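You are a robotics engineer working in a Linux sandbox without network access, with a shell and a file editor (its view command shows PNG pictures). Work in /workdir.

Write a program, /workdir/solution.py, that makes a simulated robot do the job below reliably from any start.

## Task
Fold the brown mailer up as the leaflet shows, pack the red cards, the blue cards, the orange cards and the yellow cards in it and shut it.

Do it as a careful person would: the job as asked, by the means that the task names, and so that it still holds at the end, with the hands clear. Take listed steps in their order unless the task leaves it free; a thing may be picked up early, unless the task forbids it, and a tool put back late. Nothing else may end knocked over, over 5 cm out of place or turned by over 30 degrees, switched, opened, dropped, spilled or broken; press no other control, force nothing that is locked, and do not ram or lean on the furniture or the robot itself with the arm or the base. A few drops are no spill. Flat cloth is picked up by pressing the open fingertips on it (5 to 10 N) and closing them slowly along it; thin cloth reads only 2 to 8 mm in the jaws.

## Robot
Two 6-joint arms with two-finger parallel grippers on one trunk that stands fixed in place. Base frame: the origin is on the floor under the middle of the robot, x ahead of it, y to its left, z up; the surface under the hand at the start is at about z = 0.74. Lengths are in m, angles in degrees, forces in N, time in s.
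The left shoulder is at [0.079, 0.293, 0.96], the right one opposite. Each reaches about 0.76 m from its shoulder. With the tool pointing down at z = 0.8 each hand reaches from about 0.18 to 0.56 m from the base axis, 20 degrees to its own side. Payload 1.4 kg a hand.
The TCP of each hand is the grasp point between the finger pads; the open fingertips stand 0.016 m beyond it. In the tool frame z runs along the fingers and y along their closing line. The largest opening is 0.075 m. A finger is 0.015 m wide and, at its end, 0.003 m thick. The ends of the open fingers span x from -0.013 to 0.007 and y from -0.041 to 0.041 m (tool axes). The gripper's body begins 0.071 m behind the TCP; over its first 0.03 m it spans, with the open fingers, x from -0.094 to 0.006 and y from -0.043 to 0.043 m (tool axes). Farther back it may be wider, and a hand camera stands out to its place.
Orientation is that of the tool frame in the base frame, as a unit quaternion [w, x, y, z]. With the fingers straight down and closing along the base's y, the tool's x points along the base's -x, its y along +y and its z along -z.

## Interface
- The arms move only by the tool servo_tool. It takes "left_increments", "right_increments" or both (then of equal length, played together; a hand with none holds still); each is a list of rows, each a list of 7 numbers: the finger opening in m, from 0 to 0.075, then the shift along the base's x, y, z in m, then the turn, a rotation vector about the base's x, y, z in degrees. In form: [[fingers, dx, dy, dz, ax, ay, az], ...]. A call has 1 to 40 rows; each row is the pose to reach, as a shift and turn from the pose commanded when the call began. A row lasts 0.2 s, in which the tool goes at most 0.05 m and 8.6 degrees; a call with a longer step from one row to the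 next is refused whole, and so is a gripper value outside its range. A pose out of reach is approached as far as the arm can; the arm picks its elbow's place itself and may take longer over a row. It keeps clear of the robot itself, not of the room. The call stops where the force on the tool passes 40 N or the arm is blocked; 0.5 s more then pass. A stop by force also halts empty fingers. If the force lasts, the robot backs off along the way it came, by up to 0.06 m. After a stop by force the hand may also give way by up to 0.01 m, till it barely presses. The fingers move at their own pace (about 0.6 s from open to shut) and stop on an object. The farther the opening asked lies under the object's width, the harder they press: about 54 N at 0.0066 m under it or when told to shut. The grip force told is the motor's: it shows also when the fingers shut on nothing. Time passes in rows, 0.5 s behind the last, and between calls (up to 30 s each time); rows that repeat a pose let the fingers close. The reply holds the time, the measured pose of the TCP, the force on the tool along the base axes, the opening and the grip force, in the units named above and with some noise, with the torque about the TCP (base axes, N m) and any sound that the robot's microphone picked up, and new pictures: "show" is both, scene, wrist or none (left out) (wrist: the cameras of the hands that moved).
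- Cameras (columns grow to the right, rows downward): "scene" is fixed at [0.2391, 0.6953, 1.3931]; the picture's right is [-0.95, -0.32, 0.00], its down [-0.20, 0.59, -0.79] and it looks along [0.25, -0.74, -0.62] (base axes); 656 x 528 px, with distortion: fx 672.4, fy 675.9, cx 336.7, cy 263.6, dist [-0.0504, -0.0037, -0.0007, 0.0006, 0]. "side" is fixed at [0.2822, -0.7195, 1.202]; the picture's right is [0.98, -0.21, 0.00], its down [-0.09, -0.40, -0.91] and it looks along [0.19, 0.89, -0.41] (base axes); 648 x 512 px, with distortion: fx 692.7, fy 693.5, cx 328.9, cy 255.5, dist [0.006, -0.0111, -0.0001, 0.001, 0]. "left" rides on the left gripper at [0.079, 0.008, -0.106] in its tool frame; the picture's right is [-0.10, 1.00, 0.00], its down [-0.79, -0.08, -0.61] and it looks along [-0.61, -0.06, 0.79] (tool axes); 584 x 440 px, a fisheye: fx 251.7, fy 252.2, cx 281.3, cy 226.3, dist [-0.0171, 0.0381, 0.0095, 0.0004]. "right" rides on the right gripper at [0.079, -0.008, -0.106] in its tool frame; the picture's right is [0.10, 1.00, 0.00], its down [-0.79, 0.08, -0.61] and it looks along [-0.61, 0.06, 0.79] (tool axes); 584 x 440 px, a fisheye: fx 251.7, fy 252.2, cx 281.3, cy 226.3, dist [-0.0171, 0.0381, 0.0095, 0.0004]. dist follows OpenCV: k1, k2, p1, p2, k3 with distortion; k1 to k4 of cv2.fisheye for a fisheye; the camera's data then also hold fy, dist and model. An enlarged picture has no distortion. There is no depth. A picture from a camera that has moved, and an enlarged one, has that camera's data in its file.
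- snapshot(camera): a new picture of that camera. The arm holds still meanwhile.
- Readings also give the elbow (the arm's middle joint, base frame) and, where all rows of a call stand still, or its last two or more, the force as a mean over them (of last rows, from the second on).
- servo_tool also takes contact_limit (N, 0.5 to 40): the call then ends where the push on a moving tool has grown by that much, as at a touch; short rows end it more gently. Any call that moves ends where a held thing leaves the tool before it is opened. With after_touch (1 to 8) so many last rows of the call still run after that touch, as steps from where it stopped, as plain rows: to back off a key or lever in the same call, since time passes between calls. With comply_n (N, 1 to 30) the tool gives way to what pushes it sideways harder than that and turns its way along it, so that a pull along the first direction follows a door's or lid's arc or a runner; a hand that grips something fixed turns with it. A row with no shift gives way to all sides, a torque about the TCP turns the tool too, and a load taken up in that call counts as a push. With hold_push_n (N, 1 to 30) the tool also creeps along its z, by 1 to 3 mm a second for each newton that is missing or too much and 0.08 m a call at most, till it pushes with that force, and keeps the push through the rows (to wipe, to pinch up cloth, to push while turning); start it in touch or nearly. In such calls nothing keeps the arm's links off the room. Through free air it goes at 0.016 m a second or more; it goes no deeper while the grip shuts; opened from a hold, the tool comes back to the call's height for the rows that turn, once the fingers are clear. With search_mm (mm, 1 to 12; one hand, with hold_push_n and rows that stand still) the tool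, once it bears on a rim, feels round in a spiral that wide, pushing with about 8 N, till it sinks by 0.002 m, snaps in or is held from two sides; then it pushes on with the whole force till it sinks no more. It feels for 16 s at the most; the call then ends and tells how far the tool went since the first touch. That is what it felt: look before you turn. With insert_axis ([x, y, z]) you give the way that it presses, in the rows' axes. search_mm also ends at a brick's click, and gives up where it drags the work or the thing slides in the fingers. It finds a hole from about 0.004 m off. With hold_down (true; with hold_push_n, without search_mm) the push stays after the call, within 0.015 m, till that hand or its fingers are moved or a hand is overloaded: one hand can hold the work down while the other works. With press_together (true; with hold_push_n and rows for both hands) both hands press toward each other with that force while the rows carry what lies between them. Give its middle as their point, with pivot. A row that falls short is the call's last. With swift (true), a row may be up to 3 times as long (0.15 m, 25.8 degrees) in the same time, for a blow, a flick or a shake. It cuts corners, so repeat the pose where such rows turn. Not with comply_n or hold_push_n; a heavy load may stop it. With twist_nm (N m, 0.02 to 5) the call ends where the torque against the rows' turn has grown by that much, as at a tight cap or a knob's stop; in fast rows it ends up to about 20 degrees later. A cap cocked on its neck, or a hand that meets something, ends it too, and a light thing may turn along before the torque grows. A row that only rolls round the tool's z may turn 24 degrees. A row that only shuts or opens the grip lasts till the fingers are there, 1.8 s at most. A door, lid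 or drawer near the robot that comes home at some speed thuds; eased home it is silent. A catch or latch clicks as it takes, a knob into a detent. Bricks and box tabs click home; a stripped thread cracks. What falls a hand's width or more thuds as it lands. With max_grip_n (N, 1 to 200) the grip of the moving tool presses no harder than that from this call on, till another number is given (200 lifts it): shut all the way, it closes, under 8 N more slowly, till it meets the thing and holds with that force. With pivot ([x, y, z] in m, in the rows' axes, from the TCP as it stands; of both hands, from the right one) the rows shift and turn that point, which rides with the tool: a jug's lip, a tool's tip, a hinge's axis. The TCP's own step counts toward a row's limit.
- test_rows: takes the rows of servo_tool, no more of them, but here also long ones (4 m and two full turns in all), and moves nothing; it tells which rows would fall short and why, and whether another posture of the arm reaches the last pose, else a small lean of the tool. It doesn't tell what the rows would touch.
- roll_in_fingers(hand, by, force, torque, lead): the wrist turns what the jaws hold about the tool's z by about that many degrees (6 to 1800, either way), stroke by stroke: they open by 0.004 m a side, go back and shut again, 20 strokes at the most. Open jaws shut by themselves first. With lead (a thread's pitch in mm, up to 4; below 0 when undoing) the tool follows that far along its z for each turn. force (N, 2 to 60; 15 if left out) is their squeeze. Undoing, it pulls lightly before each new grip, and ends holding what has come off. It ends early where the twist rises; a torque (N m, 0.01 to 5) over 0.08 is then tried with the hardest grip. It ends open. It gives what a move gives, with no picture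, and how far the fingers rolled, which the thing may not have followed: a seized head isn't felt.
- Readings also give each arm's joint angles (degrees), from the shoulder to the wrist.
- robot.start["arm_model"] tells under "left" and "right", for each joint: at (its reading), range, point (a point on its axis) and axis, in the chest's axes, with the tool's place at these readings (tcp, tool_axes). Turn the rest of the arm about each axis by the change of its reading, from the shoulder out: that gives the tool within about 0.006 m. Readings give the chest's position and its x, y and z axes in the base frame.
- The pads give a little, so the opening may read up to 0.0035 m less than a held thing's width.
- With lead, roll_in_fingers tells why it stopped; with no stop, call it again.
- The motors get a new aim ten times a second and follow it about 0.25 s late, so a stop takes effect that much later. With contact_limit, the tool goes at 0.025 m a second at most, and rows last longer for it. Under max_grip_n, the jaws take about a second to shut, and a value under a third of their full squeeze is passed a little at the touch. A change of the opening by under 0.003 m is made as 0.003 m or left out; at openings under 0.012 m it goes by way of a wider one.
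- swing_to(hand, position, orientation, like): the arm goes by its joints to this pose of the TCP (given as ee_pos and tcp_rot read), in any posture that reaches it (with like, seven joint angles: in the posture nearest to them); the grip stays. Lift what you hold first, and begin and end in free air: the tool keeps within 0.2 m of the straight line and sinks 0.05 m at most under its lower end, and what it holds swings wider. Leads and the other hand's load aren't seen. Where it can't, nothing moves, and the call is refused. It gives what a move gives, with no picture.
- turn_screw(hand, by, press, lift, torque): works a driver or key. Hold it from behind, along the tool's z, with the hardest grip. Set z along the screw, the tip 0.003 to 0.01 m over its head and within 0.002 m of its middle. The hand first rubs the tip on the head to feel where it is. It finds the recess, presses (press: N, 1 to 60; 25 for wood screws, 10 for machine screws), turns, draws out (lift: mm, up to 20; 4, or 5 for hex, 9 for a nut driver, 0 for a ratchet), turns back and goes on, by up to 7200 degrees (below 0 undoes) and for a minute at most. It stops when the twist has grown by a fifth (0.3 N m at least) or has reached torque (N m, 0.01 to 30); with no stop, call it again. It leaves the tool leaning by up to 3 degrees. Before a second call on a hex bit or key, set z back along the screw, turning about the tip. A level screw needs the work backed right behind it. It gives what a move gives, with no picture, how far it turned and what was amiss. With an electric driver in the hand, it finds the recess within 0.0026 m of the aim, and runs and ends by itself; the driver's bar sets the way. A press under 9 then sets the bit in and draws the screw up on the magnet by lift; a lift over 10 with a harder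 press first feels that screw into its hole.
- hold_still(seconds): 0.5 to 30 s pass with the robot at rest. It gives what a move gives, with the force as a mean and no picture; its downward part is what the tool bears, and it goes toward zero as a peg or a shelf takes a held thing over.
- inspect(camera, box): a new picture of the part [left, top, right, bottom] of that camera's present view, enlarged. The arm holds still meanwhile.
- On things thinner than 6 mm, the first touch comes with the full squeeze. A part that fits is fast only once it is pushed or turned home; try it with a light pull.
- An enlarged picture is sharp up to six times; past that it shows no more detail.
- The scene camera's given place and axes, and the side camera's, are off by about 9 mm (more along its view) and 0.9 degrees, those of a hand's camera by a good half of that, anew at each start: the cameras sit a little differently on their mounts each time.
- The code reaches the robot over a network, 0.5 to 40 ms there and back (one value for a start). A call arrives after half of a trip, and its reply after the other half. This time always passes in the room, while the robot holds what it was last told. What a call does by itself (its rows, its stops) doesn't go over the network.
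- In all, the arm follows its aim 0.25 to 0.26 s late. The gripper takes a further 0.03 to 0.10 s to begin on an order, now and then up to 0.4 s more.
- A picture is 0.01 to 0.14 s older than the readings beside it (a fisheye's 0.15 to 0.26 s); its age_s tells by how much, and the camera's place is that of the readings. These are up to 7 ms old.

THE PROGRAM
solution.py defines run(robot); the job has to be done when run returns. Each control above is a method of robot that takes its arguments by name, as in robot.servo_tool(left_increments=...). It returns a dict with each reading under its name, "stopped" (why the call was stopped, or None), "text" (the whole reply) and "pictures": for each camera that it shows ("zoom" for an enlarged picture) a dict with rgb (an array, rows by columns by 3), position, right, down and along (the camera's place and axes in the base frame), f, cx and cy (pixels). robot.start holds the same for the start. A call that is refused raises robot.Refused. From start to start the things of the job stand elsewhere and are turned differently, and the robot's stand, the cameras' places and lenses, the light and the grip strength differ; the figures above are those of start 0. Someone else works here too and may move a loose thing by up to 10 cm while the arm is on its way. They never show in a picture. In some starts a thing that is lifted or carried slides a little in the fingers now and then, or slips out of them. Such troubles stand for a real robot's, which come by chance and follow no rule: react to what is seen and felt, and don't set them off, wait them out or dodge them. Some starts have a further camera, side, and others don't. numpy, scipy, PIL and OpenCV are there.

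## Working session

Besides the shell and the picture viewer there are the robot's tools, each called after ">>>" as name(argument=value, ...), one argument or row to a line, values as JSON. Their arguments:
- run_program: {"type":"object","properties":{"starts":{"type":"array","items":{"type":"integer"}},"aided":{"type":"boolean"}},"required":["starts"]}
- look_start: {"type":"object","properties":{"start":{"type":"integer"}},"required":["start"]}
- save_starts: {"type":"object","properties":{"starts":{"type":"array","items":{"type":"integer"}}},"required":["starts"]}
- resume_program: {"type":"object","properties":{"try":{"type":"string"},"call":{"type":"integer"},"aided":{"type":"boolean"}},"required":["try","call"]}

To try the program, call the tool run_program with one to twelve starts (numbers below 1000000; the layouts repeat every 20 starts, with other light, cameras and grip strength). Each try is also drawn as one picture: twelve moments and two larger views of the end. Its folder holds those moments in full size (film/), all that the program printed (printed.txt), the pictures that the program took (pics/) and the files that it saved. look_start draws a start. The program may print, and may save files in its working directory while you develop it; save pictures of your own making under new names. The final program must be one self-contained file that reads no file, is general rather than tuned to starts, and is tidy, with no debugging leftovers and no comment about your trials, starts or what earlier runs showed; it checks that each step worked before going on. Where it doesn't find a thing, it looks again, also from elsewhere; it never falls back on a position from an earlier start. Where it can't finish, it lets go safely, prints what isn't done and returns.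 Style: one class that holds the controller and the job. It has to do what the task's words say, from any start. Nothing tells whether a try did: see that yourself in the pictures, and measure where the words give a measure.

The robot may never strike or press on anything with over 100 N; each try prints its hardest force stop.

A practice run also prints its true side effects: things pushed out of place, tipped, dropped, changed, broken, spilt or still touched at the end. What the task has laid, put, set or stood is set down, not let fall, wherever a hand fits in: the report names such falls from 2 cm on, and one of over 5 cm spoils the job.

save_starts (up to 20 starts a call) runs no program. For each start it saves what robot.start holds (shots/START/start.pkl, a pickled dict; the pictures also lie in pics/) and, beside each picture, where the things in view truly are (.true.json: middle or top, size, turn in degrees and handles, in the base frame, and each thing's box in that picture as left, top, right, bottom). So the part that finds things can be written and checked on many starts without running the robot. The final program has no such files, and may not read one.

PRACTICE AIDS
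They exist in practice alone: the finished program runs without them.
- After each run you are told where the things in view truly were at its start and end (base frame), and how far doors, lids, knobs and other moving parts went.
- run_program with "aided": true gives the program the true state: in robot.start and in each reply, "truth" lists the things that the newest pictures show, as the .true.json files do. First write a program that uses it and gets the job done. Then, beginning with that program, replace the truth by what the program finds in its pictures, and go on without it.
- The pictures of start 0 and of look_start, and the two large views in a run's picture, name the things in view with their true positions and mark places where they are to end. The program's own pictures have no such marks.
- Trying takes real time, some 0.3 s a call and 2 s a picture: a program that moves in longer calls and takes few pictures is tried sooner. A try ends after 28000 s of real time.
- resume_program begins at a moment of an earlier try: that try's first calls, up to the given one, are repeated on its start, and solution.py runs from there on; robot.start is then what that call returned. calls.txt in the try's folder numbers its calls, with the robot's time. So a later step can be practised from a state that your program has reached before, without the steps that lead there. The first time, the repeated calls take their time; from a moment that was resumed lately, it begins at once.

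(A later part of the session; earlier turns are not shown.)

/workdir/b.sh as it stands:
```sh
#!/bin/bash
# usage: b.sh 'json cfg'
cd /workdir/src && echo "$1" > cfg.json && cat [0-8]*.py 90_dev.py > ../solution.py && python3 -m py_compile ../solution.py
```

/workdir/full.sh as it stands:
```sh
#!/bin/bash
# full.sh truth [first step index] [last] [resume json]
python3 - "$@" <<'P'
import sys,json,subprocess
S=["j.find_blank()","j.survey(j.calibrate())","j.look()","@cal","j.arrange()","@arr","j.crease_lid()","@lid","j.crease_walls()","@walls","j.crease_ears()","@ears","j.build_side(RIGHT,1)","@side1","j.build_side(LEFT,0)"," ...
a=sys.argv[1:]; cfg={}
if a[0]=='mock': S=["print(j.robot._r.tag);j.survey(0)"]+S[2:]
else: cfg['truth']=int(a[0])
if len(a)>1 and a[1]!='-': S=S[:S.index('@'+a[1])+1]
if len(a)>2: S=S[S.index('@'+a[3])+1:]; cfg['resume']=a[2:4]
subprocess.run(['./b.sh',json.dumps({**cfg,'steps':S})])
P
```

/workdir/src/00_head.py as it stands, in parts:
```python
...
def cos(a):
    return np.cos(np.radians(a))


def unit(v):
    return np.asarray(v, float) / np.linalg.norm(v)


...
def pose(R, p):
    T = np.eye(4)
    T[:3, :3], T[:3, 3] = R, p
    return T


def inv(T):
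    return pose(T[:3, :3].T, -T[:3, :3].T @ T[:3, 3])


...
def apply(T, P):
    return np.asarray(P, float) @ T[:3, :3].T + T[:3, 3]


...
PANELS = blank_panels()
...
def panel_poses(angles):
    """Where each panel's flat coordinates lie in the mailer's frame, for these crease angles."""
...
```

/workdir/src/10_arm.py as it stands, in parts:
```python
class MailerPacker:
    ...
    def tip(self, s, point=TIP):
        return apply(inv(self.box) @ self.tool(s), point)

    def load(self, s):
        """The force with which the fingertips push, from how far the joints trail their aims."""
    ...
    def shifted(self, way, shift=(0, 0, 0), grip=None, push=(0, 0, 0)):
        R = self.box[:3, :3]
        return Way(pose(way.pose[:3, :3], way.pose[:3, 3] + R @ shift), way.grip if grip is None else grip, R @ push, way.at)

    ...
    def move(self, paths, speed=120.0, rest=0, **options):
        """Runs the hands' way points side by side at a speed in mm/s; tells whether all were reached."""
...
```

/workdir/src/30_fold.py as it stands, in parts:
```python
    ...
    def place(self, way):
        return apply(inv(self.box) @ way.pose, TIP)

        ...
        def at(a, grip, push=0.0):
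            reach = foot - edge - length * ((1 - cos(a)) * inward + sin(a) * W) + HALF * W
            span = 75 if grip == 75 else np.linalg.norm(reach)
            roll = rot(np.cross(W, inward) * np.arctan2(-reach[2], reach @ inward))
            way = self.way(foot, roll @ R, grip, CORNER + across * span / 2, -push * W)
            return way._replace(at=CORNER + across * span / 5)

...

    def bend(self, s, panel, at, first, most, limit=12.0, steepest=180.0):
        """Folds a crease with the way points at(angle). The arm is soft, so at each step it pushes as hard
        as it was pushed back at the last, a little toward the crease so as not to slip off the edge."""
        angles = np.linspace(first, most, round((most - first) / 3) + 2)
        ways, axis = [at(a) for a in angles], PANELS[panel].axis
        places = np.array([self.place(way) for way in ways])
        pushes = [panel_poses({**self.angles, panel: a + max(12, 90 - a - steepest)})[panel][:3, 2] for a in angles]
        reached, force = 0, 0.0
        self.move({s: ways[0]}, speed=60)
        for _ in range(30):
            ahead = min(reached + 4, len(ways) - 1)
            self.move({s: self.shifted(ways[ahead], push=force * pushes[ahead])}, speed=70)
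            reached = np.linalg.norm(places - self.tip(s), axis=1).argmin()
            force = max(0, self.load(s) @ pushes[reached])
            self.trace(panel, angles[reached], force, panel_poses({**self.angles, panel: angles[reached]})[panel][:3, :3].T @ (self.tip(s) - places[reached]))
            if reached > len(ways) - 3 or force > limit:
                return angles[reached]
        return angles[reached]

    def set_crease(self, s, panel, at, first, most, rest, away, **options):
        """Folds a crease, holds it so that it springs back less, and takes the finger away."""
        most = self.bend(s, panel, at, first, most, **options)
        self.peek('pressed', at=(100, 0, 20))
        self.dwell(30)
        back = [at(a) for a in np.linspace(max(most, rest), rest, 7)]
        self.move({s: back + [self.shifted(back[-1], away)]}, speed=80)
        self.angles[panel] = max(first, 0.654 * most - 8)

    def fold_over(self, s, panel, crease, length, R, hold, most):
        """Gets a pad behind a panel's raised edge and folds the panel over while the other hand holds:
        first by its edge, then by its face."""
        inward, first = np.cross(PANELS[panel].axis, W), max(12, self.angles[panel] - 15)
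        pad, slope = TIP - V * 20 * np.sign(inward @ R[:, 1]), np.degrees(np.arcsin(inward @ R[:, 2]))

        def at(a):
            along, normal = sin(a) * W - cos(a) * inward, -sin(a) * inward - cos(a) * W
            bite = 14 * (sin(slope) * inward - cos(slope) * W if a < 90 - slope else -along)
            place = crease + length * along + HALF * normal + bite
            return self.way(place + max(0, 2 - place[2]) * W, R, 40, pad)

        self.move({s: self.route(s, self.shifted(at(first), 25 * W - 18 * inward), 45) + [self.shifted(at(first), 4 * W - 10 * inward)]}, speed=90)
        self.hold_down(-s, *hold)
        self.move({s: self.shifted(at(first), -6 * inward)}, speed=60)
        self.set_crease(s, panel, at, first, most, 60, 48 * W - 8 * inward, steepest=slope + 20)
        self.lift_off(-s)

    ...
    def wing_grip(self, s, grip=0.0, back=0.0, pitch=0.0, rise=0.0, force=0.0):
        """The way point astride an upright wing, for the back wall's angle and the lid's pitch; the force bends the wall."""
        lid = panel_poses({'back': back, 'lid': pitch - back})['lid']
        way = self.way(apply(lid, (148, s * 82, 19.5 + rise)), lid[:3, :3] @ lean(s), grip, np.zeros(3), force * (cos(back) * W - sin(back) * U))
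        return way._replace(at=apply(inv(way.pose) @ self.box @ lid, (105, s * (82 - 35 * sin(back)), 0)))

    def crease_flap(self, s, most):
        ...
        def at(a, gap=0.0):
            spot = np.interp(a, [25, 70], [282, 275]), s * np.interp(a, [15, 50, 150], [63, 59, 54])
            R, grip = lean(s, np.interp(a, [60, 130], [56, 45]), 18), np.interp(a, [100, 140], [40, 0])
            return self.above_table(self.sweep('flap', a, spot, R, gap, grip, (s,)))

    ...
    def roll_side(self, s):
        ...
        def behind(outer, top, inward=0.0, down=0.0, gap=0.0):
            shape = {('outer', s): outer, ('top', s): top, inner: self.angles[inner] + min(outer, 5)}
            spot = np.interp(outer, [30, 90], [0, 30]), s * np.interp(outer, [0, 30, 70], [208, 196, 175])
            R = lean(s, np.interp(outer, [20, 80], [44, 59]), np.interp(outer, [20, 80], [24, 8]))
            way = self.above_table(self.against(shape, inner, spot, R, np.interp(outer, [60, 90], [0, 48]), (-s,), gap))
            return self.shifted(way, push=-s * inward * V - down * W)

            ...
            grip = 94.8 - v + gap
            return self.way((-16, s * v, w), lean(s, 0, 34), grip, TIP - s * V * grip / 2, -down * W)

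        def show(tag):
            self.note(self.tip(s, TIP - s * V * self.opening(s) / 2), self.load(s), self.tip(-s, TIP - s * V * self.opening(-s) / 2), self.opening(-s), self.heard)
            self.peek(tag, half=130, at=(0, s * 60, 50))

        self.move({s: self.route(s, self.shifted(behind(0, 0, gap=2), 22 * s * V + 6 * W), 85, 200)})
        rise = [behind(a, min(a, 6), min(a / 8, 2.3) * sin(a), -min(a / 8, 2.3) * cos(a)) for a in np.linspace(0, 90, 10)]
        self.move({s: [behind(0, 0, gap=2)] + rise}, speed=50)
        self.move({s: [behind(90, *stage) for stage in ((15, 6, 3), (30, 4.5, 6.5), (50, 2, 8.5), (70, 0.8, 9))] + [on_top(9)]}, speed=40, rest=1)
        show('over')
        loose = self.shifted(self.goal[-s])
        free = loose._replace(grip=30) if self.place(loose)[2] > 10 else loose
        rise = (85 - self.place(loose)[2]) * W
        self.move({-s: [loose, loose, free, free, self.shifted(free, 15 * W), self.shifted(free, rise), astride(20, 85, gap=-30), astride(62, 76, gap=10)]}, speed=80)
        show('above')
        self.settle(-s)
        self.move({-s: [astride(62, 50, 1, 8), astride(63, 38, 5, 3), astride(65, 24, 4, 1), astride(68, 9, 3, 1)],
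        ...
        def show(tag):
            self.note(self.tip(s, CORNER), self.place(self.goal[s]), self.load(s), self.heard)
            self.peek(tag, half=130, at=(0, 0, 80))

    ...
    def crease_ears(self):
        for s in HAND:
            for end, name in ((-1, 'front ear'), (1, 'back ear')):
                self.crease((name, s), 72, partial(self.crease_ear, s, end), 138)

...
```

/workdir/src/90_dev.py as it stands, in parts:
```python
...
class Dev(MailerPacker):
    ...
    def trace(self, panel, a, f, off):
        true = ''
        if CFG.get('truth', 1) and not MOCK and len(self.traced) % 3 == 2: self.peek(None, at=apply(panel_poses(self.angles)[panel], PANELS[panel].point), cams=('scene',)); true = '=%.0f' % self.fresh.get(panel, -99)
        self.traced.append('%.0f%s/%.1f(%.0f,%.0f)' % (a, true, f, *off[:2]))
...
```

```bash
cd /workdir; grep -n "def sweep" -A16 runs/073_start3/solution.py; grep -n "def pad_arc" -A40 runs/073_start3/solution.py;  grep -n "def crease_ear" -A22 runs/073_start3/solution.py | head -24; ls runs/081_start5/*.jpg | tr '\n' ' ' | sed 's#runs/081_start5/##g' | cut -c1-600
```

```text
1060:    def sweep(self, crease, angle, panel, spot, R, push=0.0, gap=0.0, grip=0.0, finger=(1, -1), sideways=False):
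1061-        """The way point that pushes a panel with a crease at that angle."""
1062-        shape = {**self.angles, crease: angle}
1063-        way = self.against(shape, panel, spot, R, grip, finger, gap)
1064-        normal, z = panel_poses(shape)[panel][:3, 2], R[:, 2]
1065-        if sideways:
1066-            normal = normal + 0.7 * max(0, -z @ normal) / z[1] * V
1067-        return self.shifted(way, push=push * normal)
1068-
1069-    def above_table(self, way, height=1.5):
1070-        low = apply(inv(self.box) @ way.pose, finger_points(way.grip))[:, 2].min()
1071-        return way._replace(pose=self.shifted(way, max(0, height - HALF - low) * W).pose)
1072-
1073-    def crease_flap(self, s, most):
1074-        def at(a, push=0.0, gap=0.0):
1075-            spot = np.interp(a, [60, 150], [284, 281]), s * np.interp(a, [15, 50, 150], [65, 58, 52])
1076-            R, grip = lean(s, np.interp(a, [60, 130], [56, 45]), 18), np.interp(a, [100, 140], [40, 0])
984:    def pad_arc(self, crease, inward, R, length, angles, push=0.0, bite=13):
985-        """Way points of a finger pad that folds a panel: first by its edge, then by its face."""
986-        pad = TIP - V * 20 * np.sign(inward @ R[:, 1])
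987-        slope = np.degrees(np.arcsin(inward @ R[:, 2]))
988-        ways = []
989-        for a in angles:
990-            along, normal = sin(a) * W - cos(a) * inward, -sin(a) * inward - cos(a) * W
991-            reach = bite * (sin(slope) * inward - cos(slope) * W if a < 90 - slope else -along)
992-            place = crease + length * along + HALF * normal + reach
993-            force = push * np.interp(a, [12, 40], [0, 1])
994-            ways.append(self.way(place + max(0, 2 - place[2]) * W, R, 40, pad, -force * normal))
995-        return ways
996-
997-    def fold_over(self, s, line, inward, length, R, hold, first, most, push):
998-        """Gets a pad under a panel's raised edge and folds the panel over while the other hand holds."""
999-        arc = self.pad_arc(line, inward, R, length, np.linspace(max(12, first - 15), most, 15), push)
1000-        self.move({s: self.route(s, self.shifted(arc[0], 25 * W - 18 * inward), 45) + [self.shifted(arc[0], 4 * W - 10 * inward)]}, speed=90)
1001-        self.hold_down(-s, *hold)
1002-        self.move({s: [self.shifted(arc[0], -6 * inward)] + arc}, speed=50, rest=3)
1003-        self.peek('pressed')
1004-        self.dwell(30)
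1005-        back = self.pad_arc(line, inward, R, length, np.linspace(most, 60, 7))
1006-        self.move({s: back + [self.shifted(back[-1], 48 * W - 8 * inward)]}, speed=80)
1007-        self.lift_off(-s)
1008-
1009-    def dwell(self, seconds):
1010-        """Card that is held folded springs back less."""
1011-        for _ in range(round(seconds / 30)):
1012-            self.reading = self.robot.hold_still(seconds=30)
1013-
1014-    def make_room(self, s):
1015-        """Takes the other hand out to its own side."""
1016-        other = self.goal[-s]
1017-        rise, shift = max(0, 85 - self.place(other)[2]) * W, max(0, 190 + s * self.place(other)[1]) * -s * V
1018-        self.move({-s: [self.shifted(other, rise), self.shifted(other, rise + shift)]})
1019-
1020-    def lift_panel(self, name, s, *pinch):
1021-        """Gets a flat panel's edge off the table, so that a finger finds room under it."""
1022-        def attempt(_):
1023-            self.make_room(s)
1024-            self.angles[name] = 12 if self.pinch_up(s, *pinch) else 3
1124:    def crease_ear(self, s, end, most):
1125-        """Folds an ear in past the right angle; `end` is 1 at the back and -1 at the front."""
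1126-        name = ('back ear' if end > 0 else 'front ear', s)
1127-
1128-        def at(a, push=0.0, gap=0.0):
1129-            R = lean(s, 52, 32) if end > 0 else lean(s, np.interp(a, [100, 140], [-12, 0]), 38, 90)
1130-            return self.sweep(name, a, name, (end * 87, s * 135), R, push, gap)
1131-
1132-        first = self.angles.get(name, 0)
1133-        start = at(first, gap=12)
1134-        self.hold_base(-s)
1135-        self.move({s: self.route(s, self.shifted(start, 30 * s * V + 25 * W), 85, 175) + [start]})
1136-        self.move({s: [at(a, np.interp(a - first, [0, 30], [0, 1.8])) for a in np.linspace(first, most, 12)]}, speed=50, rest=3)
1137-        self.peek('pressed')
1138-        self.dwell(30)
1139-        back = [at(a) for a in np.linspace(most, 65, 6)]
1140-        self.move({s: back + [self.shifted(back[-1], 45 * s * V + 25 * W)]}, speed=80)
1141-        self.angles[name] = 82
1142-        self.lift_off(-s, slant=0)
1143-        self.look(name, name[0].split()[0], 'lid')
1144-
1145-    def hold_base(self, s):
1146-        self.hold_down(s, (-14, s * 34), lean(s, 0, 28, 84), slant=0, force=18)
--
z142.jpg z143.jpg z152.jpg z156.jpg z160.jpg z164.jpg z165.jpg z166.jpg z175.jpg z176.jpg z181.jpg z182.jpg z188.jpg z189.jpg z194.jpg z198.jpg z202.jpg z206.jpg z210.jpg z214.jpg z218.jpg z222.jpg z226.jpg z230.jpg z231.jpg z232.jpg z241.jpg z242.jpg z247.jpg z248.jpg z254.jpg z255.jpg z260.jpg z264.jpg z268.jpg z272.jpg z276.jpg z280.jpg z284.jpg z288.jpg z292.jpg z296.jpg z297.jpg z298.jpg z307.jpg z308.jpg z313.jpg z314.jpg z320.jpg z321.jpg z326.jpg z330.jpg z334.jpg z338.jpg z342.jpg z346.jpg z350.jpg z354.jpg z358.jpg z362.jpg z363.jpg z364.jpg z373.jpg z374.jpg z378.jpg z379.jpg z384.j
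```

```bash
cd /workdir; python3 - <<'P'
p='src/30_fold.py'; t=open(p).read()
old=t[t.index("    def bend(self"):t.index("    def set_crease(self")]
new='''    def bend(self, s, panel, at, first, most, limit=14.0, by_side=True):
        """Folds a crease with the way points at(angle), where the finger lies over the panel's side edge
        or its far edge. The arm is soft, so at each step it pushes as hard as it was pushed back at
        the last, square to the contact so as not to slip. Gives the angle reached."""
        axis, reached, force = PANELS[panel].axis, first, 0.0
        self.move({s: at(first)}, speed=60)
        for _ in range(25):
            angle = min(reached + 12, most + 3)
            way, T = at(angle), panel_poses({**self.angles, panel: angle})[panel]
            normal, outward = T[:3, 2], T[:3, :3] @ np.cross(W, axis)
            edge = outward if by_side else T[:3, :3] @ axis
            finger = unit(np.cross(np.cross(edge, self.box[:3, :3].T @ way.pose[:3, 2]), edge))
            push = unit(normal - 0.1 * outward - 0.8 * min(0, normal @ finger) * finger)
            self.move({s: self.shifted(way, push=force * push)}, speed=70)
            lever = (apply(inv(T), self.place(way)) - PANELS[panel].point) @ np.cross(W, axis)
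            lag = (self.place(way) - self.tip(s)) @ push / (push @ normal)
            reached, force = max(reached, angle - np.degrees(lag / max(lever, 35))), max(0, self.load(s) @ push)
            self.trace(panel, reached, force, T[:3, :3].T @ (self.tip(s) - self.place(way)))
            if reached > most - 3 or force > limit:
                break
        return min(reached, most + 3)

'''
t=t.replace(old,new)
t=t.replace("steepest=slope + 20)","by_side=False)")
t=t.replace("spot = np.interp(a, [25, 70], [282, 275]), s * np.interp(a, [15, 50, 150], [63, 59, 54])","spot = np.interp(a, [25, 90], [285, 280]), s * np.interp(a, [15, 50, 150], [63, 58, 52])")
t=t.replace("way = self.way(apply(lid, (148, s * 82, 19.5 + rise))","way = self.way(apply(lid, (148, s * (82 + 15 * cos(self.angles['wing', s])), 19.5 + rise))")
open(p,'w').write(t)
P
sed -i 's/"j.crease_lid()",/"j.crease((\\"wing\\", LEFT), 83, partial(j.crease_wing, LEFT), 155)","@wing","j.crease_lid()",/' full.sh; ./full.sh 2 ears 074_start5 arr
```

```text
(no output)
```

>>> resume_program(
  try="074_start5",
  call=127,
  aided=true,
)

```text
start 5: the program ran to its end; ended at 859 s after 374 calls; force stops 0; side effects: none; picture: runs/082_start5/film.png
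truly, at the start (base frame, m): brown mailer middle [0.296, 0.005, 0.741], turned -88.0 degrees; red cards middle [0.421, 0.218, 0.749], turned 1.0 degrees; brown mailer inside top [0.3, 0.005, 0.743], turned -88.0 degrees; blue cards middle [0.458, -0.214, 0.749], turned -128.0 degrees; orange cards middle [0.586, 0.201, 0.749], turned 42.0 degrees; yellow cards middle [0.581, -0.212, 0.749], turned 127.0 degrees; pink ticket roll middle [0.31, -0.432, 0.755], turned -15.0 degrees; pink ticket roll middle [0.238, -0.433, 0.755], turned -65.0 degrees; pink ticket roll middle [0.372, -0.388, 0.755], turned 10.0 degrees; pink ticket roll middle [0.306, -0.358, 0.755], turned -40.0 degrees; pink ticket roll middle [0.234, -0.36, 0.755], turned -90.0 degrees; peg stand middle [0.497, -0.39, 0.767], turned -90.0 degrees; brown mailer left inner wall middle [0.291, 0.192, 0.741], turned to 0.0 degrees (shut 90.0, open 0.0); brown mailer right inner wall middle [0.301, -0.182, 0.741], turned to 0.0 degrees (shut 90.0, open 0.0); brown mailer left wall top middle [0.292, 0.16, 0.741], turned to 0.0 degrees (shut 90.0, open 0.0); brown mailer right wall top middle [0.3, -0.15, 0.741], turned to 0.0 degrees (shut 90.0, open 0.0)
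truly, at the end (base frame, m): brown mailer middle [0.392, -0.018, 0.741], turned -90.0 degrees; red cards middle [0.5, 0.22, 0.749], turned 16.0 degrees; brown mailer inside top [0.396, -0.018, 0.743], turned -90.0 degrees; blue cards middle [0.496, -0.261, 0.749], turned -30.0 degrees; orange cards middle [0.586, 0.201, 0.749], turned 42.0 degrees; yellow cards middle [0.581, -0.212, 0.749], turned 127.0 degrees; brown mailer left front ear middle [0.354, 0.078, 0.772], turned to 77.3 degrees (shut 90.0, open 0.0); brown mailer right front ear middle [0.354, -0.113, 0.772], turned to 79.7 degrees (shut 90.0, open 0.0); brown mailer left inner wall middle [0.393, 0.168, 0.747], turned to 10.4 degrees (shut 90.0, open 0.0); brown mailer right inner wall middle [0.392, -0.204, 0.745], turned to 6.7 degrees (shut 90.0, open 0.0); brown mailer right wall top middle [0.392, -0.173, 0.742], turned to 0.4 degrees (shut 90.0, open 0.0); brown mailer right back ear middle [0.443, -0.112, 0.779], turned to 82.4 degrees (shut 90.0, open 0.0); brown mailer left wall top middle [0.392, 0.137, 0.742], turned to 0.8 degrees (shut 90.0, open 0.0); brown mailer left back ear middle [0.443, 0.076, 0.779], turned to 81.4 degrees (shut 90.0, open 0.0); brown mailer right outer wall middle [0.392, -0.14, 0.742], turned to 0.0 degrees (shut 90.0, open 0.0); brown mailer left outer wall middle [0.392, 0.105, 0.742], turned to 0.0 degrees (shut 90.0, open 0.0)
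truly, parts that move: brown mailer left inner wall turns from 90 (shut) to 0 (open) degrees: 0 at the start, 0 to 31.8 on the way, 10.4 at the end; brown mailer right inner wall turns from 90 (shut) to 0 (open) degrees: 0 at the start, -0.1 to 25.6 on the way, 6.7 at the end; brown mailer left wall top turns from 90 (shut) to 0 (open) degrees: 0 at the start, 0 to 5.6 on the way, 0.8 at the end; brown mailer right wall top turns from 90 (shut) to 0 (open) degrees: 0 at the start, 0 to 13.2 on the way, 0.4 at the end; brown mailer right outer wall turns from 90 (shut) to 0 (open) degrees: -0 at the start, -0.1 to 0.1 on the way, 0 at the end; brown mailer left outer wall turns from 90 (shut) to 0 (open) degrees: -0 at the start, -0.1 to 0.1 on the way, 0 at the end; brown mailer right back ear turns from 90 (shut) to 0 (open) degrees: 0 at the start, -5.3 to 138.3 on the way, 82.4 at the end; brown mailer right front ear turns from 90 (shut) to 0 (open) degrees: 0 at the start, -27.9 to 133.8 on the way, 79.7 at the end
18/1.3(1,-5) 19=14/2.3(1,-4) 22/3.2(1,-5) 25/4.2(1,-5) 29=22/5.2(2,-5) 38/6.0(2,-5) 91/3.5(5,0) 106=107/2.4(5,-4) 116/2.8(5,-3) 127/2.2(3,-1) 138=142/2.0(3,-1) 148/2.3(3,0) 156/2.4(3,1)
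#256 t365 pressed: wR 162 off [ 0.  -0.1] 0.0 tilt 0
#266 look 0.62 at [275. -21.] -0 err [-0.4  0.1] -0.0 wR 99
== checkpoint lid call 266
wing grip 2.0
#273 t422 z: back 137 beL -5 beR -5 lid -125 off [-0.5  0.5] 0.4 tilt 0
#287 look 0.67 at [385. -18.] -1 err [ 0.3 -0.1] -0.1 back 73 lid -70 beL -1(-1) beR -1(-1)
pinch 64.1 60.2 31.0
#301 look 0.66 at [383. -18.] -1 err [-0.1 -0.1] -0.0 front 15
  B front 14/0.8(-4,1) 21/1.2(-1,-1) 25=22/1.8(-1,-1) 28/2.6(-2,-1) 32/3.4(-2,-1) 35=32/4.6(-2,-1) 40/5.9(-2,-2) 45/7.6(-2,-2) 90=73/6.1(1,2) 106/4.6(-2,2) 118/4.7(-1,2) 130=134/4.2(-1,2) 136/10.9(1,2) 143/18.4(2,1)
#326 t517 pressed: feL -18 feR -18 front 144 off [0.3 0.2] 0.0 tilt 0
#336 look 0.58 at [384. -18.] -1 err [-0.3 -0.3] -0.0 front 90 feR -13(-1) feL -13(+9)
pinch 66.4 57.1 31.1
#352 look 0.58 at [384. -20.] -0 err [-0.2 -0.1] -0.2 iL 10(+1)
pinch 65.8 58.8 32.6
#368 look 0.56 at [384. -21.] -0 err [-0.6 -0.2] 0.1 iR 7(+1)
== checkpoint walls call 368
  B feL -1/0.1(-0,-2) 10/0.0(0,-2) 17=13/0.0(2,-3) 23/0.7(2,-3) 32/0.8(1,-3) 40=35/0.9(2,-4) 51/1.1(1,-4) 64/0.8(0,-4) 76=70/0.7(1,-2) 88/0.5(1,-1) 100/0.4(1,-1) 112=105/0.2(3,-3) 123/0.6(2,-4) 136/0.7(1,-3)
#392 t627 pressed: feL 130 off [0.3 0. ] 0.0 tilt 0
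#402 look 0.57 at [385. -21.] -1 err [-0.4 -0.6] -0.0 lid -70 front 86 feL 77(+1)
  B beL 7/0.3(1,-1) 17/0.5(1,-1) 27=28/0.7(0,-2) 38/0.6(0,-2) 50/0.4(1,-2) 58=57/0.6(1,-2) 69/0.3(1,-2) 78/0.6(1,-3) 90=87/0.7(2,-2) 104/0.0(2,-2) 116/0.0(-1,-2) 129=124/0.0(-1,-1) 142/0.0(-1,-1)
#425 t690 pressed: beL 137 off [ 0.1 -0.1] 0.0 tilt 0
#435 look 0.59 at [385. -21.] -1 err [-0.6 -0.9] -0.2 back 65 lid -72 beL 81(+3)
  B feR -4/0.2(0,1) 5/0.0(1,1) 12=8/0.1(1,2) 17/0.4(2,3) 23/0.9(1,4) 32=27/1.2(1,3) 43/0.7(1,4) 52/1.4(1,4) 67=60/0.7(-1,2) 78/1.1(1,3) 92/0.5(1,4) 104=97/0.9(1,5) 119/0.8(2,7) 136/0.3(2,5)
#459 t753 pressed: feR 134 off [ 0. -0.] -0.1 tilt 0
#469 look 0.62 at [385. -22.] -0 err [-0.  -1.9] -0.1 lid -71 front 87 feR 80(+2)
  B beR 9/0.2(0,-1) 21/0.2(0,1) 31=31/0.6(0,-1) 44/0.5(-1,0) 55/0.8(-0,0) 67=65/0.7(-0,0) 78/1.2(0,-0) 92/0.6(0,-1) 104=103/0.0(-1,0) 115/0.7(-1,0) 128/0.4(1,-0) 140=138/0.2(-1,0)
#491 t816 pressed:  off [-0.  0.] 0.0 tilt 0
#501 look 0.62 at [386. -22.] -0 err [ 0.4 -1.9] -0.1 back 65 lid -71 beR 82(+2)
== checkpoint ears call 501
END t 857
```

```bash
cd /workdir; head -14 runs/082_start5/printed.txt; ./full.sh 2 end 082_start5 ears
```

```text
pinch 64.1 55.4 23.2
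#143 look 0.85 at [275. -19.] -0 err [ 0.  -0.2] -0.2 wL 11
  B wL 18/0.5(1,4) 20/1.3(1,4) 22=15/2.1(1,4) 24/3.1(1,4) 29/4.0(1,4) 33=25/5.2(1,4) 40/6.3(2,5) 100/3.6(4,-0) 118=121/2.2(3,7) 131/1.5(2,4) 141/1.5(3,3) 151=156/1.7(3,3) 156/2.1(3,2)
#167 t205 pressed: wL 160 off [0.4 0. ] -0.2 tilt 0
#177 look 0.77 at [275. -19.] -0 err [-0.  -0.1] -0.0 wL 98
== checkpoint wing call 177
#183 t258 lifted: wL 89 off [-0.1  0.9] -0.3 tilt 2
#190 t268 held: flap 11 off [-0.1  1.2] -0.1 tilt 0
  B flap 21/0.6(2,-4) 25/1.6(1,-4) 28=12/2.9(0,-4) 30/4.6(-1,-4) 32/6.5(-1,-4) 35=14/8.5(-2,-3) 41/9.9(-1,-3) 53/10.5(-2,-1) 72=64/9.8(-4,-2) 100/8.4(-9,-4) 136/7.2(-10,-4)
#207 t278 pressed: flap 143 off [-1.   0.1] 0.8 tilt 0
#217 look 0.69 at [274. -19.] 0 err [-0.3  0.1] -0.1 flap 103
pinch 62.2 55.2 23.5
#231 look 0.68 at [275. -21.] -0 err [0.  0.1] 0.0 wR 12
  B wR 17/0.5(1,-5) 18/1.3(1,-5) 19=14/2.3(1,-4) 22/3.2(1,-5) 25/4.2(1,-5) 29=22/5.2(2,-5) 38/6.0(2,-5) 91/3.5(5,0) 106=107/2.4(5,-4) 116/2.8(5,-3) 127/2.2(3,-1) 138=142/2.0(3,-1) 148/2.3(3,0) 156/2.4(3,1)
```

>>> resume_program(
  try="082_start5",
  call=501,
  aided=true,
)

```text
start 5: the program ran to its end; ended at 921 s after 54 calls; force stops 0; side effects: none; picture: runs/083_start5/film.png
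truly, at the start (base frame, m): brown mailer middle [0.296, 0.005, 0.741], turned -88.0 degrees; red cards middle [0.421, 0.218, 0.749], turned 1.0 degrees; brown mailer inside top [0.3, 0.005, 0.743], turned -88.0 degrees; blue cards middle [0.458, -0.214, 0.749], turned -128.0 degrees; orange cards middle [0.586, 0.201, 0.749], turned 42.0 degrees; yellow cards middle [0.581, -0.212, 0.749], turned 127.0 degrees; pink ticket roll middle [0.31, -0.432, 0.755], turned -15.0 degrees; pink ticket roll middle [0.238, -0.433, 0.755], turned -65.0 degrees; pink ticket roll middle [0.372, -0.388, 0.755], turned 10.0 degrees; pink ticket roll middle [0.306, -0.358, 0.755], turned -40.0 degrees; pink ticket roll middle [0.234, -0.36, 0.755], turned -90.0 degrees; peg stand middle [0.497, -0.39, 0.767], turned -90.0 degrees; brown mailer left inner wall middle [0.291, 0.192, 0.741], turned to 0.0 degrees (shut 90.0, open 0.0); brown mailer right inner wall middle [0.301, -0.182, 0.741], turned to 0.0 degrees (shut 90.0, open 0.0); brown mailer left wall top middle [0.292, 0.16, 0.741], turned to 0.0 degrees (shut 90.0, open 0.0); brown mailer right wall top middle [0.3, -0.15, 0.741], turned to 0.0 degrees (shut 90.0, open 0.0)
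truly, at the end (base frame, m): brown mailer middle [0.405, -0.017, 0.741], turned -90.0 degrees; red cards middle [0.5, 0.22, 0.749], turned 16.0 degrees; brown mailer inside top [0.409, -0.017, 0.743], turned -90.0 degrees; blue cards middle [0.496, -0.261, 0.749], turned -30.0 degrees; orange cards middle [0.586, 0.201, 0.749], turned 42.0 degrees; yellow cards middle [0.581, -0.212, 0.749], turned 127.0 degrees; brown mailer right front ear middle [0.365, -0.113, 0.774], turned to 79.9 degrees (shut 90.0, open 0.0); brown mailer left front ear middle [0.363, 0.079, 0.774], turned to 77.1 degrees (shut 90.0, open 0.0); brown mailer left inner wall middle [0.404, 0.169, 0.747], turned to 10.4 degrees (shut 90.0, open 0.0); brown mailer right wall top middle [0.407, -0.165, 0.746], turned to 154.3 degrees (shut 90.0, open 0.0); brown mailer left wall top middle [0.404, 0.138, 0.742], turned to 0.7 degrees (shut 90.0, open 0.0); brown mailer right inner wall middle [0.406, -0.134, 0.746], turned to 25.4 degrees (shut 90.0, open 0.0); brown mailer left back ear middle [0.452, 0.078, 0.777], turned to 79.9 degrees (shut 90.0, open 0.0); brown mailer right outer wall middle [0.406, -0.14, 0.743], turned to 2.9 degrees (shut 90.0, open 0.0); brown mailer right back ear middle [0.453, -0.11, 0.777], turned to 82.6 degrees (shut 90.0, open 0.0); brown mailer left outer wall middle [0.404, 0.105, 0.742], turned to 0.2 degrees (shut 90.0, open 0.0)
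truly, parts that move: brown mailer left inner wall turns from 90 (shut) to 0 (open) degrees: 0 at the start, 0 to 31.8 on the way, 10.4 at the end; brown mailer right inner wall turns from 90 (shut) to 0 (open) degrees: 0 at the start, -0.1 to 25.9 on the way, 25.4 at the end; brown mailer left wall top turns from 90 (shut) to 0 (open) degrees: 0 at the start, 0 to 5.6 on the way, 0.7 at the end; brown mailer right wall top turns from 90 (shut) to 0 (open) degrees: 0 at the start, 0 to 154.3 on the way, 154.3 at the end; brown mailer right outer wall turns from 90 (shut) to 0 (open) degrees: -0 at the start, -0.1 to 6.9 on the way, 2.9 at the end; brown mailer left outer wall turns from 90 (shut) to 0 (open) degrees: -0 at the start, -0.1 to 0.3 on the way, 0.2 at the end; brown mailer right back ear turns from 90 (shut) to 0 (open) degrees: 0 at the start, -5.3 to 138.3 on the way, 82.6 at the end; brown mailer right front ear turns from 90 (shut) to 0 (open) degrees: 0 at the start, -27.9 to 133.8 on the way, 79.9 at the end
ear grip 2.2
#510 t869 ear held: back 90 off [ 1.9 -0.7] 0.9 tilt 0
[ 25.6 -80.2  40.7] [ 0.5 -0.8 -6.2] [20.7 98.6 26.1] 2.2 []
#515 t882 over: beR 112 feR 110 iR 26 tR 154 off [ 3.6 -1. ] 1.7 tilt 0
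[ 25.5 -80.3  41. ] [ 0.5 -0.7 -6.3] [-15.3 -62.1  78. ] 42.0 []
#518 t888 above: back 72 beR 105 off [ 3.9 -0.9] 1.6 tilt 0
[ 32.9 -79.5  51.8] [-0.3  0.1 -0.1] [-22.1 -64.7   9.5] 28.0 []
#524 t895 down: feR 97 front 80 oR 2 off [ 7.2 -0.9] 2.2 tilt 0
[ 32.9 -79.6  51.8] [-0.3  0.1 -0.1] [-15.8 -89.    9.9] 2.0 []
#527 t897 pinched: beR 99 feR 88 off [10.   3.7] 1.6 tilt 0
[ 29.7 -83.5  39.7] [ 0.1  0.5 -9.7] [-16.1 -88.4   9.8] 2.8 []
#531 t900 press 12: beR 96 oR -0 off [9.1 3.3] 1.7 tilt 0
[ 29.  -83.5  37.8] [  0.2   0.1 -15.8] [-16.1 -88.4   9.9] 2.8 []
#534 t902 press 18:  off [9.1 3.3] 1.7 tilt 0
[ 28.8 -84.1  36.6] [  0.3   0.2 -20. ] [-16.1 -88.5   9.9] 2.8 []
#537 t903 press 22:  off [9.1 3.3] 1.7 tilt 0
[ 27.7 -84.4  35.1] [  0.5   0.1 -23.1] [-16.1 -88.4   9.9] 2.8 []
#540 t904 press 25:  off [9.1 3.3] 1.7 tilt 0
[ 25.9 -84.4  33.8] [  0.7   0.  -26.2] [-16.  -88.4   9.9] 2.8 []
#543 t906 press 28:  off [9.1 3.3] 1.7 tilt 0
[ 26.  -84.4  33.8] [  0.6   0.  -26.2] [-15.6 -85.   10.1] 11.8 []
#546 t908 eased: feR 82 off [9.1 3.3] 1.7 tilt 0
#555 look 0.51 at [398. -19.] 0 err [-0.3  0.6] -0.1 back 69 lid -72 iR 25(+65) oR 3(+76) tR 154(-64)
SETBACK j.build_side(RIGHT,1) no click
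END t 919
```

```bash
cd /workdir; python3 - <<'P'
p='src/30_fold.py'; t=open(p).read()
t=t.replace("angle = min(reached + 12, most + 3)","angle = reached + np.clip((most - reached) / 3, 5, 12)")
t=t.replace("        for _ in range(25):\n            angle","        for _ in range(30):\n            angle")
t=t.replace("return min(reached, most + 3)","return reached")
old=t[t.index("        rise = [behind(a, min(a, 6)"):t.index("        self.move({s: [behind(90, *stage)")]
new='''        self.bend(s, ('outer', s), lambda a: behind(a, min(a, 6)), 0, 84, 7, by_side=False)
        show('risen')
'''
t=t.replace(old,new)
open(p,'w').write(t)
p='src/90_dev.py'; t=open(p).read()
t=t.replace("true = '=%.0f' % self.fresh.get(panel, -99)","true = '=%.0f' % self.fresh.get(panel, -99) + (',%.0f,%.0f' % tuple(self.fresh.get((k, panel[1]), -99) for k in ('top', 'inner')) if panel[0] == 'outer' else '')")
open(p,'w').write(t)
P
./full.sh 2 end 082_start5 ears
```

```text
(no output)
```

>>> resume_program(
  try="082_start5",
  call=501,
  aided=true,
)

```text
start 5: the program ran to its end; ended at 925 s after 66 calls; force stops 0; side effects: none; picture: runs/084_start5/film.png
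truly, at the start (base frame, m): brown mailer middle [0.296, 0.005, 0.741], turned -88.0 degrees; red cards middle [0.421, 0.218, 0.749], turned 1.0 degrees; brown mailer inside top [0.3, 0.005, 0.743], turned -88.0 degrees; blue cards middle [0.458, -0.214, 0.749], turned -128.0 degrees; orange cards middle [0.586, 0.201, 0.749], turned 42.0 degrees; yellow cards middle [0.581, -0.212, 0.749], turned 127.0 degrees; pink ticket roll middle [0.31, -0.432, 0.755], turned -15.0 degrees; pink ticket roll middle [0.238, -0.433, 0.755], turned -65.0 degrees; pink ticket roll middle [0.372, -0.388, 0.755], turned 10.0 degrees; pink ticket roll middle [0.306, -0.358, 0.755], turned -40.0 degrees; pink ticket roll middle [0.234, -0.36, 0.755], turned -90.0 degrees; peg stand middle [0.497, -0.39, 0.767], turned -90.0 degrees; brown mailer left inner wall middle [0.291, 0.192, 0.741], turned to 0.0 degrees (shut 90.0, open 0.0); brown mailer right inner wall middle [0.301, -0.182, 0.741], turned to 0.0 degrees (shut 90.0, open 0.0); brown mailer left wall top middle [0.292, 0.16, 0.741], turned to 0.0 degrees (shut 90.0, open 0.0); brown mailer right wall top middle [0.3, -0.15, 0.741], turned to 0.0 degrees (shut 90.0, open 0.0)
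truly, at the end (base frame, m): brown mailer middle [0.405, -0.019, 0.741], turned -88.0 degrees; red cards middle [0.5, 0.22, 0.749], turned 16.0 degrees; brown mailer inside top [0.409, -0.019, 0.743], turned -88.0 degrees; blue cards middle [0.496, -0.261, 0.749], turned -30.0 degrees; orange cards middle [0.586, 0.201, 0.749], turned 42.0 degrees; yellow cards middle [0.581, -0.212, 0.749], turned 127.0 degrees; brown mailer right front ear middle [0.366, -0.115, 0.774], turned to 79.8 degrees (shut 90.0, open 0.0); brown mailer left front ear middle [0.361, 0.076, 0.774], turned to 77.1 degrees (shut 90.0, open 0.0); brown mailer left inner wall middle [0.4, 0.167, 0.747], turned to 10.4 degrees (shut 90.0, open 0.0); brown mailer right wall top middle [0.409, -0.167, 0.747], turned to 154.3 degrees (shut 90.0, open 0.0); brown mailer left wall top middle [0.401, 0.136, 0.742], turned to 0.7 degrees (shut 90.0, open 0.0); brown mailer right inner wall middle [0.409, -0.135, 0.746], turned to 25.3 degrees (shut 90.0, open 0.0); brown mailer left back ear middle [0.45, 0.077, 0.777], turned to 79.7 degrees (shut 90.0, open 0.0); brown mailer right outer wall middle [0.409, -0.141, 0.743], turned to 3.9 degrees (shut 90.0, open 0.0); brown mailer right back ear middle [0.455, -0.111, 0.777], turned to 82.6 degrees (shut 90.0, open 0.0); brown mailer left outer wall middle [0.402, 0.104, 0.742], turned to 0.2 degrees (shut 90.0, open 0.0)
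truly, parts that move: brown mailer left inner wall turns from 90 (shut) to 0 (open) degrees: 0 at the start, 0 to 10.4 on the way, 10.4 at the end; brown mailer right inner wall turns from 90 (shut) to 0 (open) degrees: 0 at the start, 0 to 25.9 on the way, 25.3 at the end; brown mailer left wall top turns from 90 (shut) to 0 (open) degrees: 0 at the start, 0 to 0.8 on the way, 0.7 at the end; brown mailer right wall top turns from 90 (shut) to 0 (open) degrees: 0 at the start, -0.5 to 154.3 on the way, 154.3 at the end; brown mailer left front ear turns from 90 (shut) to 0 (open) degrees: 77.3 at the start, 77.1 to 77.3 on the way, 77.1 at the end; brown mailer right front ear turns from 90 (shut) to 0 (open) degrees: 79.7 at the start, 79.6 to 110.2 on the way, 79.8 at the end; brown mailer right back ear turns from 90 (shut) to 0 (open) degrees: 82.4 at the start, 82.4 to 111.6 on the way, 82.6 at the end; brown mailer left back ear turns from 90 (shut) to 0 (open) degrees: 81.4 at the start, 79.7 to 81.4 on the way, 79.7 at the end
ear grip 2.2
#508 t868 ear held: back 90 off [ 1.  -0.5] 0.4 tilt 0
  B oR 5/2.3(-2,-9) 18/2.1(1,-2) 30=18,14,24/2.0(1,-2) 42/2.3(-3,1) 58/0.8(2,-2) 68=18,72,25/0.2(2,-2) 74/0.5(-1,-2) 80/0.7(-3,-2) 87=8,105,23/0.5(-4,-3)
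[ 24.2 -95.4  84.6] [ 0.8  0.5 -0.8] [20.5 97.3 24.9] 2.2 []
#524 t882 risen:  off [ 2.4 -1.1] 0.9 tilt 0
[ 25.  -81.1  40.4] [ 0.7 -0.2 -6.4] [20.5 97.3 24.8] 2.2 []
#527 t886 over: beR 112 feR 110 iR 26 oR -0 tR 154 off [ 4. -2.] 1.9 tilt 0
[ 24.9 -81.1  40.4] [ 0.7 -0.2 -6.5] [-16.  -62.7  77.1] 43.1 []
#530 t892 above: back 72 beR 104 off [ 4.  -1.9] 1.9 tilt 0
[ 33.1 -79.2  51.4] [-0.6 -0.5  0.1] [-22.2 -64.6   9.6] 26.9 []
#536 t898 down: feR 99 front 80 oR 3 off [ 6.9 -0.1] 2.0 tilt 0
[ 33.1 -79.2  51.4] [-0.6 -0.5  0.1] [-15.8 -88.9  10.9] 2.0 []
#539 t900 pinched: beR 99 feR 88 off [10.   3.1] 1.9 tilt 0
[ 29.6 -83.4  39.1] [ 0.1  0.3 -9.5] [-15.3 -89.2  10.2] 2.8 []
#543 t904 press 12: beR 96 oR -0 off [10.   3.1] 1.9 tilt 0
[ 29.6 -83.5  39. ] [  0.3   0.5 -16. ] [-15.2 -89.2  10.2] 2.8 []
#546 t905 press 18:  off [10.   3.1] 1.9 tilt 0
[ 29.5 -83.7  37.6] [  0.3   0.2 -20.1] [-15.2 -89.2  10.2] 2.8 []
#549 t907 press 22:  off [10.   3.1] 1.9 tilt 0
[ 27.2 -84.1  35.6] [  0.5   0.2 -23.1] [-15.2 -89.2  10.2] 2.8 []
#552 t908 press 25:  off [10.   3.1] 1.9 tilt 0
[ 26.7 -84.5  34.8] [  0.6   0.3 -26.3] [-15.2 -89.2  10.3] 2.8 []
#555 t910 press 28:  off [10.   3.1] 1.9 tilt 0
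[ 26.7 -84.5  34.8] [  0.6   0.3 -26.3] [-15.4 -84.6  10.4] 11.8 []
#558 t911 eased: feR 83 off [10.   3.1] 1.9 tilt 0
#567 look 0.52 at [399. -21.] 1 err [-0.   0.1] -0.1 back 70 lid -72 iR 25(+65) oR 4(+74) tR 154(-64)
SETBACK j.build_side(RIGHT,1) no click
END t 923
```

```bash
cd /workdir; sed -i 's/self.crease((name, s), 72, partial(self.crease_ear, s, end), 138)/self.crease((name, s), 86, partial(self.crease_ear, s, end), 151)/' src/30_fold.py; ./full.sh 2 end 082_start5 walls
```

```text
(no output)
```

>>> resume_program(
  try="082_start5",
  call=368,
  aided=true,
)

```text
start 5: the program ran to its end; ended at 1094 s after 367 calls; force stops 0; side effects: none; picture: runs/085_start5/film.png
truly, at the start (base frame, m): brown mailer middle [0.296, 0.005, 0.741], turned -88.0 degrees; red cards middle [0.421, 0.218, 0.749], turned 1.0 degrees; brown mailer inside top [0.3, 0.005, 0.743], turned -88.0 degrees; blue cards middle [0.458, -0.214, 0.749], turned -128.0 degrees; orange cards middle [0.586, 0.201, 0.749], turned 42.0 degrees; yellow cards middle [0.581, -0.212, 0.749], turned 127.0 degrees; pink ticket roll middle [0.31, -0.432, 0.755], turned -15.0 degrees; pink ticket roll middle [0.238, -0.433, 0.755], turned -65.0 degrees; pink ticket roll middle [0.372, -0.388, 0.755], turned 10.0 degrees; pink ticket roll middle [0.306, -0.358, 0.755], turned -40.0 degrees; pink ticket roll middle [0.234, -0.36, 0.755], turned -90.0 degrees; peg stand middle [0.497, -0.39, 0.767], turned -90.0 degrees; brown mailer left inner wall middle [0.291, 0.192, 0.741], turned to 0.0 degrees (shut 90.0, open 0.0); brown mailer right inner wall middle [0.301, -0.182, 0.741], turned to 0.0 degrees (shut 90.0, open 0.0); brown mailer left wall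 top middle [0.292, 0.16, 0.741], turned to 0.0 degrees (shut 90.0, open 0.0); brown mailer right wall top middle [0.3, -0.15, 0.741], turned to 0.0 degrees (shut 90.0, open 0.0)
truly, at the end (base frame, m): brown mailer middle [0.391, -0.016, 0.741], turned -89.0 degrees; red cards middle [0.424, 0.021, 0.752], turned 1.0 degrees; brown mailer inside top [0.395, -0.016, 0.743], turned -89.0 degrees; blue cards middle [0.424, -0.056, 0.752], turned 0.0 degrees; orange cards middle [0.586, 0.201, 0.749], turned 42.0 degrees; yellow cards middle [0.581, -0.212, 0.749], turned 127.0 degrees; brown mailer left wall top middle [0.39, 0.074, 0.799], turned to 93.7 degrees (shut 90.0, open 0.0); brown mailer right wall top middle [0.392, -0.106, 0.8], turned to 83.5 degrees (shut 90.0, open 0.0); brown mailer left outer wall middle [0.39, 0.078, 0.771], turned to 89.5 degrees (shut 90.0, open 0.0); brown mailer right outer wall middle [0.392, -0.109, 0.771], turned to 89.5 degrees (shut 90.0, open 0.0); brown mailer left front ear middle [0.354, 0.074, 0.77], turned to 89.6 degrees (shut 90.0, open 0.0); brown mailer right front ear middle [0.356, -0.106, 0.77], turned to 89.6 degrees (shut 90.0, open 0.0); brown mailer left inner wall middle [0.39, 0.071, 0.771], turned to 85.6 degrees (shut 90.0, open 0.0); brown mailer right inner wall middle [0.392, -0.102, 0.772], turned to 95.7 degrees (shut 90.0, open 0.0); brown mailer right back ear middle [0.428, -0.106, 0.77], turned to 89.6 degrees (shut 90.0, open 0.0); brown mailer left lid wing middle [0.511, 0.067, 0.839], turned to 90.1 degrees (shut 90.0, open 0.0)
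truly, parts that move: brown mailer left inner wall turns from 90 (shut) to 0 (open) degrees: 0 at the start, 0 to 108.2 on the way, 85.6 at the end; brown mailer right inner wall turns from 90 (shut) to 0 (open) degrees: 0 at the start, -0.1 to 109.9 on the way, 95.7 at the end; brown mailer left wall top turns from 90 (shut) to 0 (open) degrees: 0 at the start, 0 to 96.5 on the way, 93.7 at the end; brown mailer right wall top turns from 90 (shut) to 0 (open) degrees: 0 at the start, -0.1 to 98.1 on the way, 83.5 at the end; brown mailer right outer wall turns from 90 (shut) to 0 (open) degrees: -0 at the start, -0.1 to 90 on the way, 89.5 at the end; brown mailer left outer wall turns from 90 (shut) to 0 (open) degrees: -0 at the start, -0.1 to 90 on the way, 89.5 at the end; brown mailer right back ear turns from 90 (shut) to 0 (open) degrees: 0 at the start, -5.3 to 150.8 on the way, 89.6 at the end; brown mailer right front ear turns from 90 (shut) to 0 (open) degrees: 0 at the start, -27.9 to 148.9 on the way, 89.6 at the end
81 off [-6.1  0.2] -0.5 tilt 0
#567 look 0.55 at [381. -22.] -1 err [ 0.2 -0.4] -0.1 back 89 lid -72 iR 96(-6) oR 90(-8) tR 84(+7)
== checkpoint side1 call 567
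  B oL 9/0.9(-1,4) 20/1.3(-1,2) 33=23,12,27/1.4(1,1) 46/1.3(1,1) 59/1.0(0,1) 68=65,6,19/1.1(1,2) 74/1.3(2,3) 81/0.7(0,1) 86=84,6,18/0.7(1,2)
[29.1 95.2 83.3] [-0.1 -0.7 -0.3] [-17.4 -31.2   2.7] 0.0 []
#585 t945 risen:  off [ 0.1 -0.1] -0.1 tilt 0
[28.5 75.3 49.5] [-0.3  2.6 -7.2] [-17.3 -31.    2.7] 0.0 []
#588 t948 over: feL 89 iL 31 oL 87 tL 91 off [0.1 0.1] -0.1 tilt 0
[28.3 76.5 49.6] [-0.   1.8 -7.6] [-16.9  62.3  76.7] 42.3 []
#591 t955 above:  off [0.7 0.5] 0.1 tilt 1
[32.4 78.2 53.8] [-0.2  0.4 -0.4] [-16.8  67.    8.6] 28.6 []
#595 t960 down: iL 64 oL 89 tL 96 off [2.9 1.8] 1.0 tilt 0
[31.7 77.1 56.5] [ 0.1  0.4 -1.1] [-16.1  86.1   8.9] 8.7 []
#598 t962 pinched: iL 108 tL 72 off [1.8 0.8] 0.2 tilt 0
[31.3 78.3 52.4] [ -0.1   0.6 -11.9] [-16.   86.2   8.9] 8.7 []
#602 t965 press 12:  off [1.8 0.8] 0.2 tilt 0
[30.5 78.6 50.8] [ -0.1   0.8 -18. ] [-16.   86.2   8.9] 8.7 []
#605 t966 press 18:  off [1.8 0.8] 0.2 tilt 0
[28.6 79.  48.9] [  0.1   0.7 -22. ] [-16.   86.2   8.8] 8.7 []
#608 t968 press 22:  off [1.8 0.8] 0.2 tilt 0
[28.3 78.9 48.3] [  0.    0.9 -25.1] [-16.   86.2   8.8] 8.7 []
#611 t969 press 25:  off [1.8 0.8] 0.2 tilt 0
[27.7 79.2 46.5] [ -0.1   1.1 -27.9] [-16.   86.2   8.8] 8.7 []
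#614 t971 press 28:  off [1.8 0.8] 0.2 tilt 0
NOTE 615 ['heard: click, click']
[28.  79.9 45. ] [ -0.2   1.  -27.5] [-15.7  85.3   7.9] 11.5 ['heard: click, click']
#617 t972 eased: iL 85 tL 95 off [1.7 1.1] 0.0 tilt 1
#626 look 0.44 at [384. -19.] 0 err [-1.6 -1.2] 0.2 back 88 lid -71 feL 90(-5) iL 85(+5) oL 90(-10) tL 95(-5)
== checkpoint side2 call 626
pick red 1 22 [ 0.5 -1.5]
opening 44.5
opening 44.5
#641 t1008 laid:  off [ 0.  -0.5] 0.1 tilt 0
#647 look 0.43 at [385. -19.] 0 err [-0.6 -0.7] -0.1 
pick blue -1 22 [0.4 0.7]
opening 44.8
opening 44.8
#666 t1037 laid:  off [-1.   0.2] -0.0 tilt 0
#672 look 0.41 at [384. -19.] 0 err [-0.  -0.2] -0.2 
#681 look 0.40 at [384. -19.] 0 err [-0.2 -0.6] -0.2 
#690 look 0.41 at [384. -19.] 0 err [-0.4 -0.7] -0.1 
#699 look 0.40 at [384. -20.] 0 err [-0.1 -1.4] -0.2 
#708 look 0.40 at [384. -19.] 0 err [-0.2 -0.8] -0.0 
#717 look 0.41 at [384. -19.] 0 err [-0.7 -0.8] 0.0 
#726 look 0.43 at [383. -19.] 0 err [-1.2 -0.4] -0.0 oL 90(+8)
#735 look 0.40 at [383. -18.] 0 err [-0.8  0.4] -0.1 
SETBACK j.pack_all() the blue cards are not in the mailer
END t 1092
```

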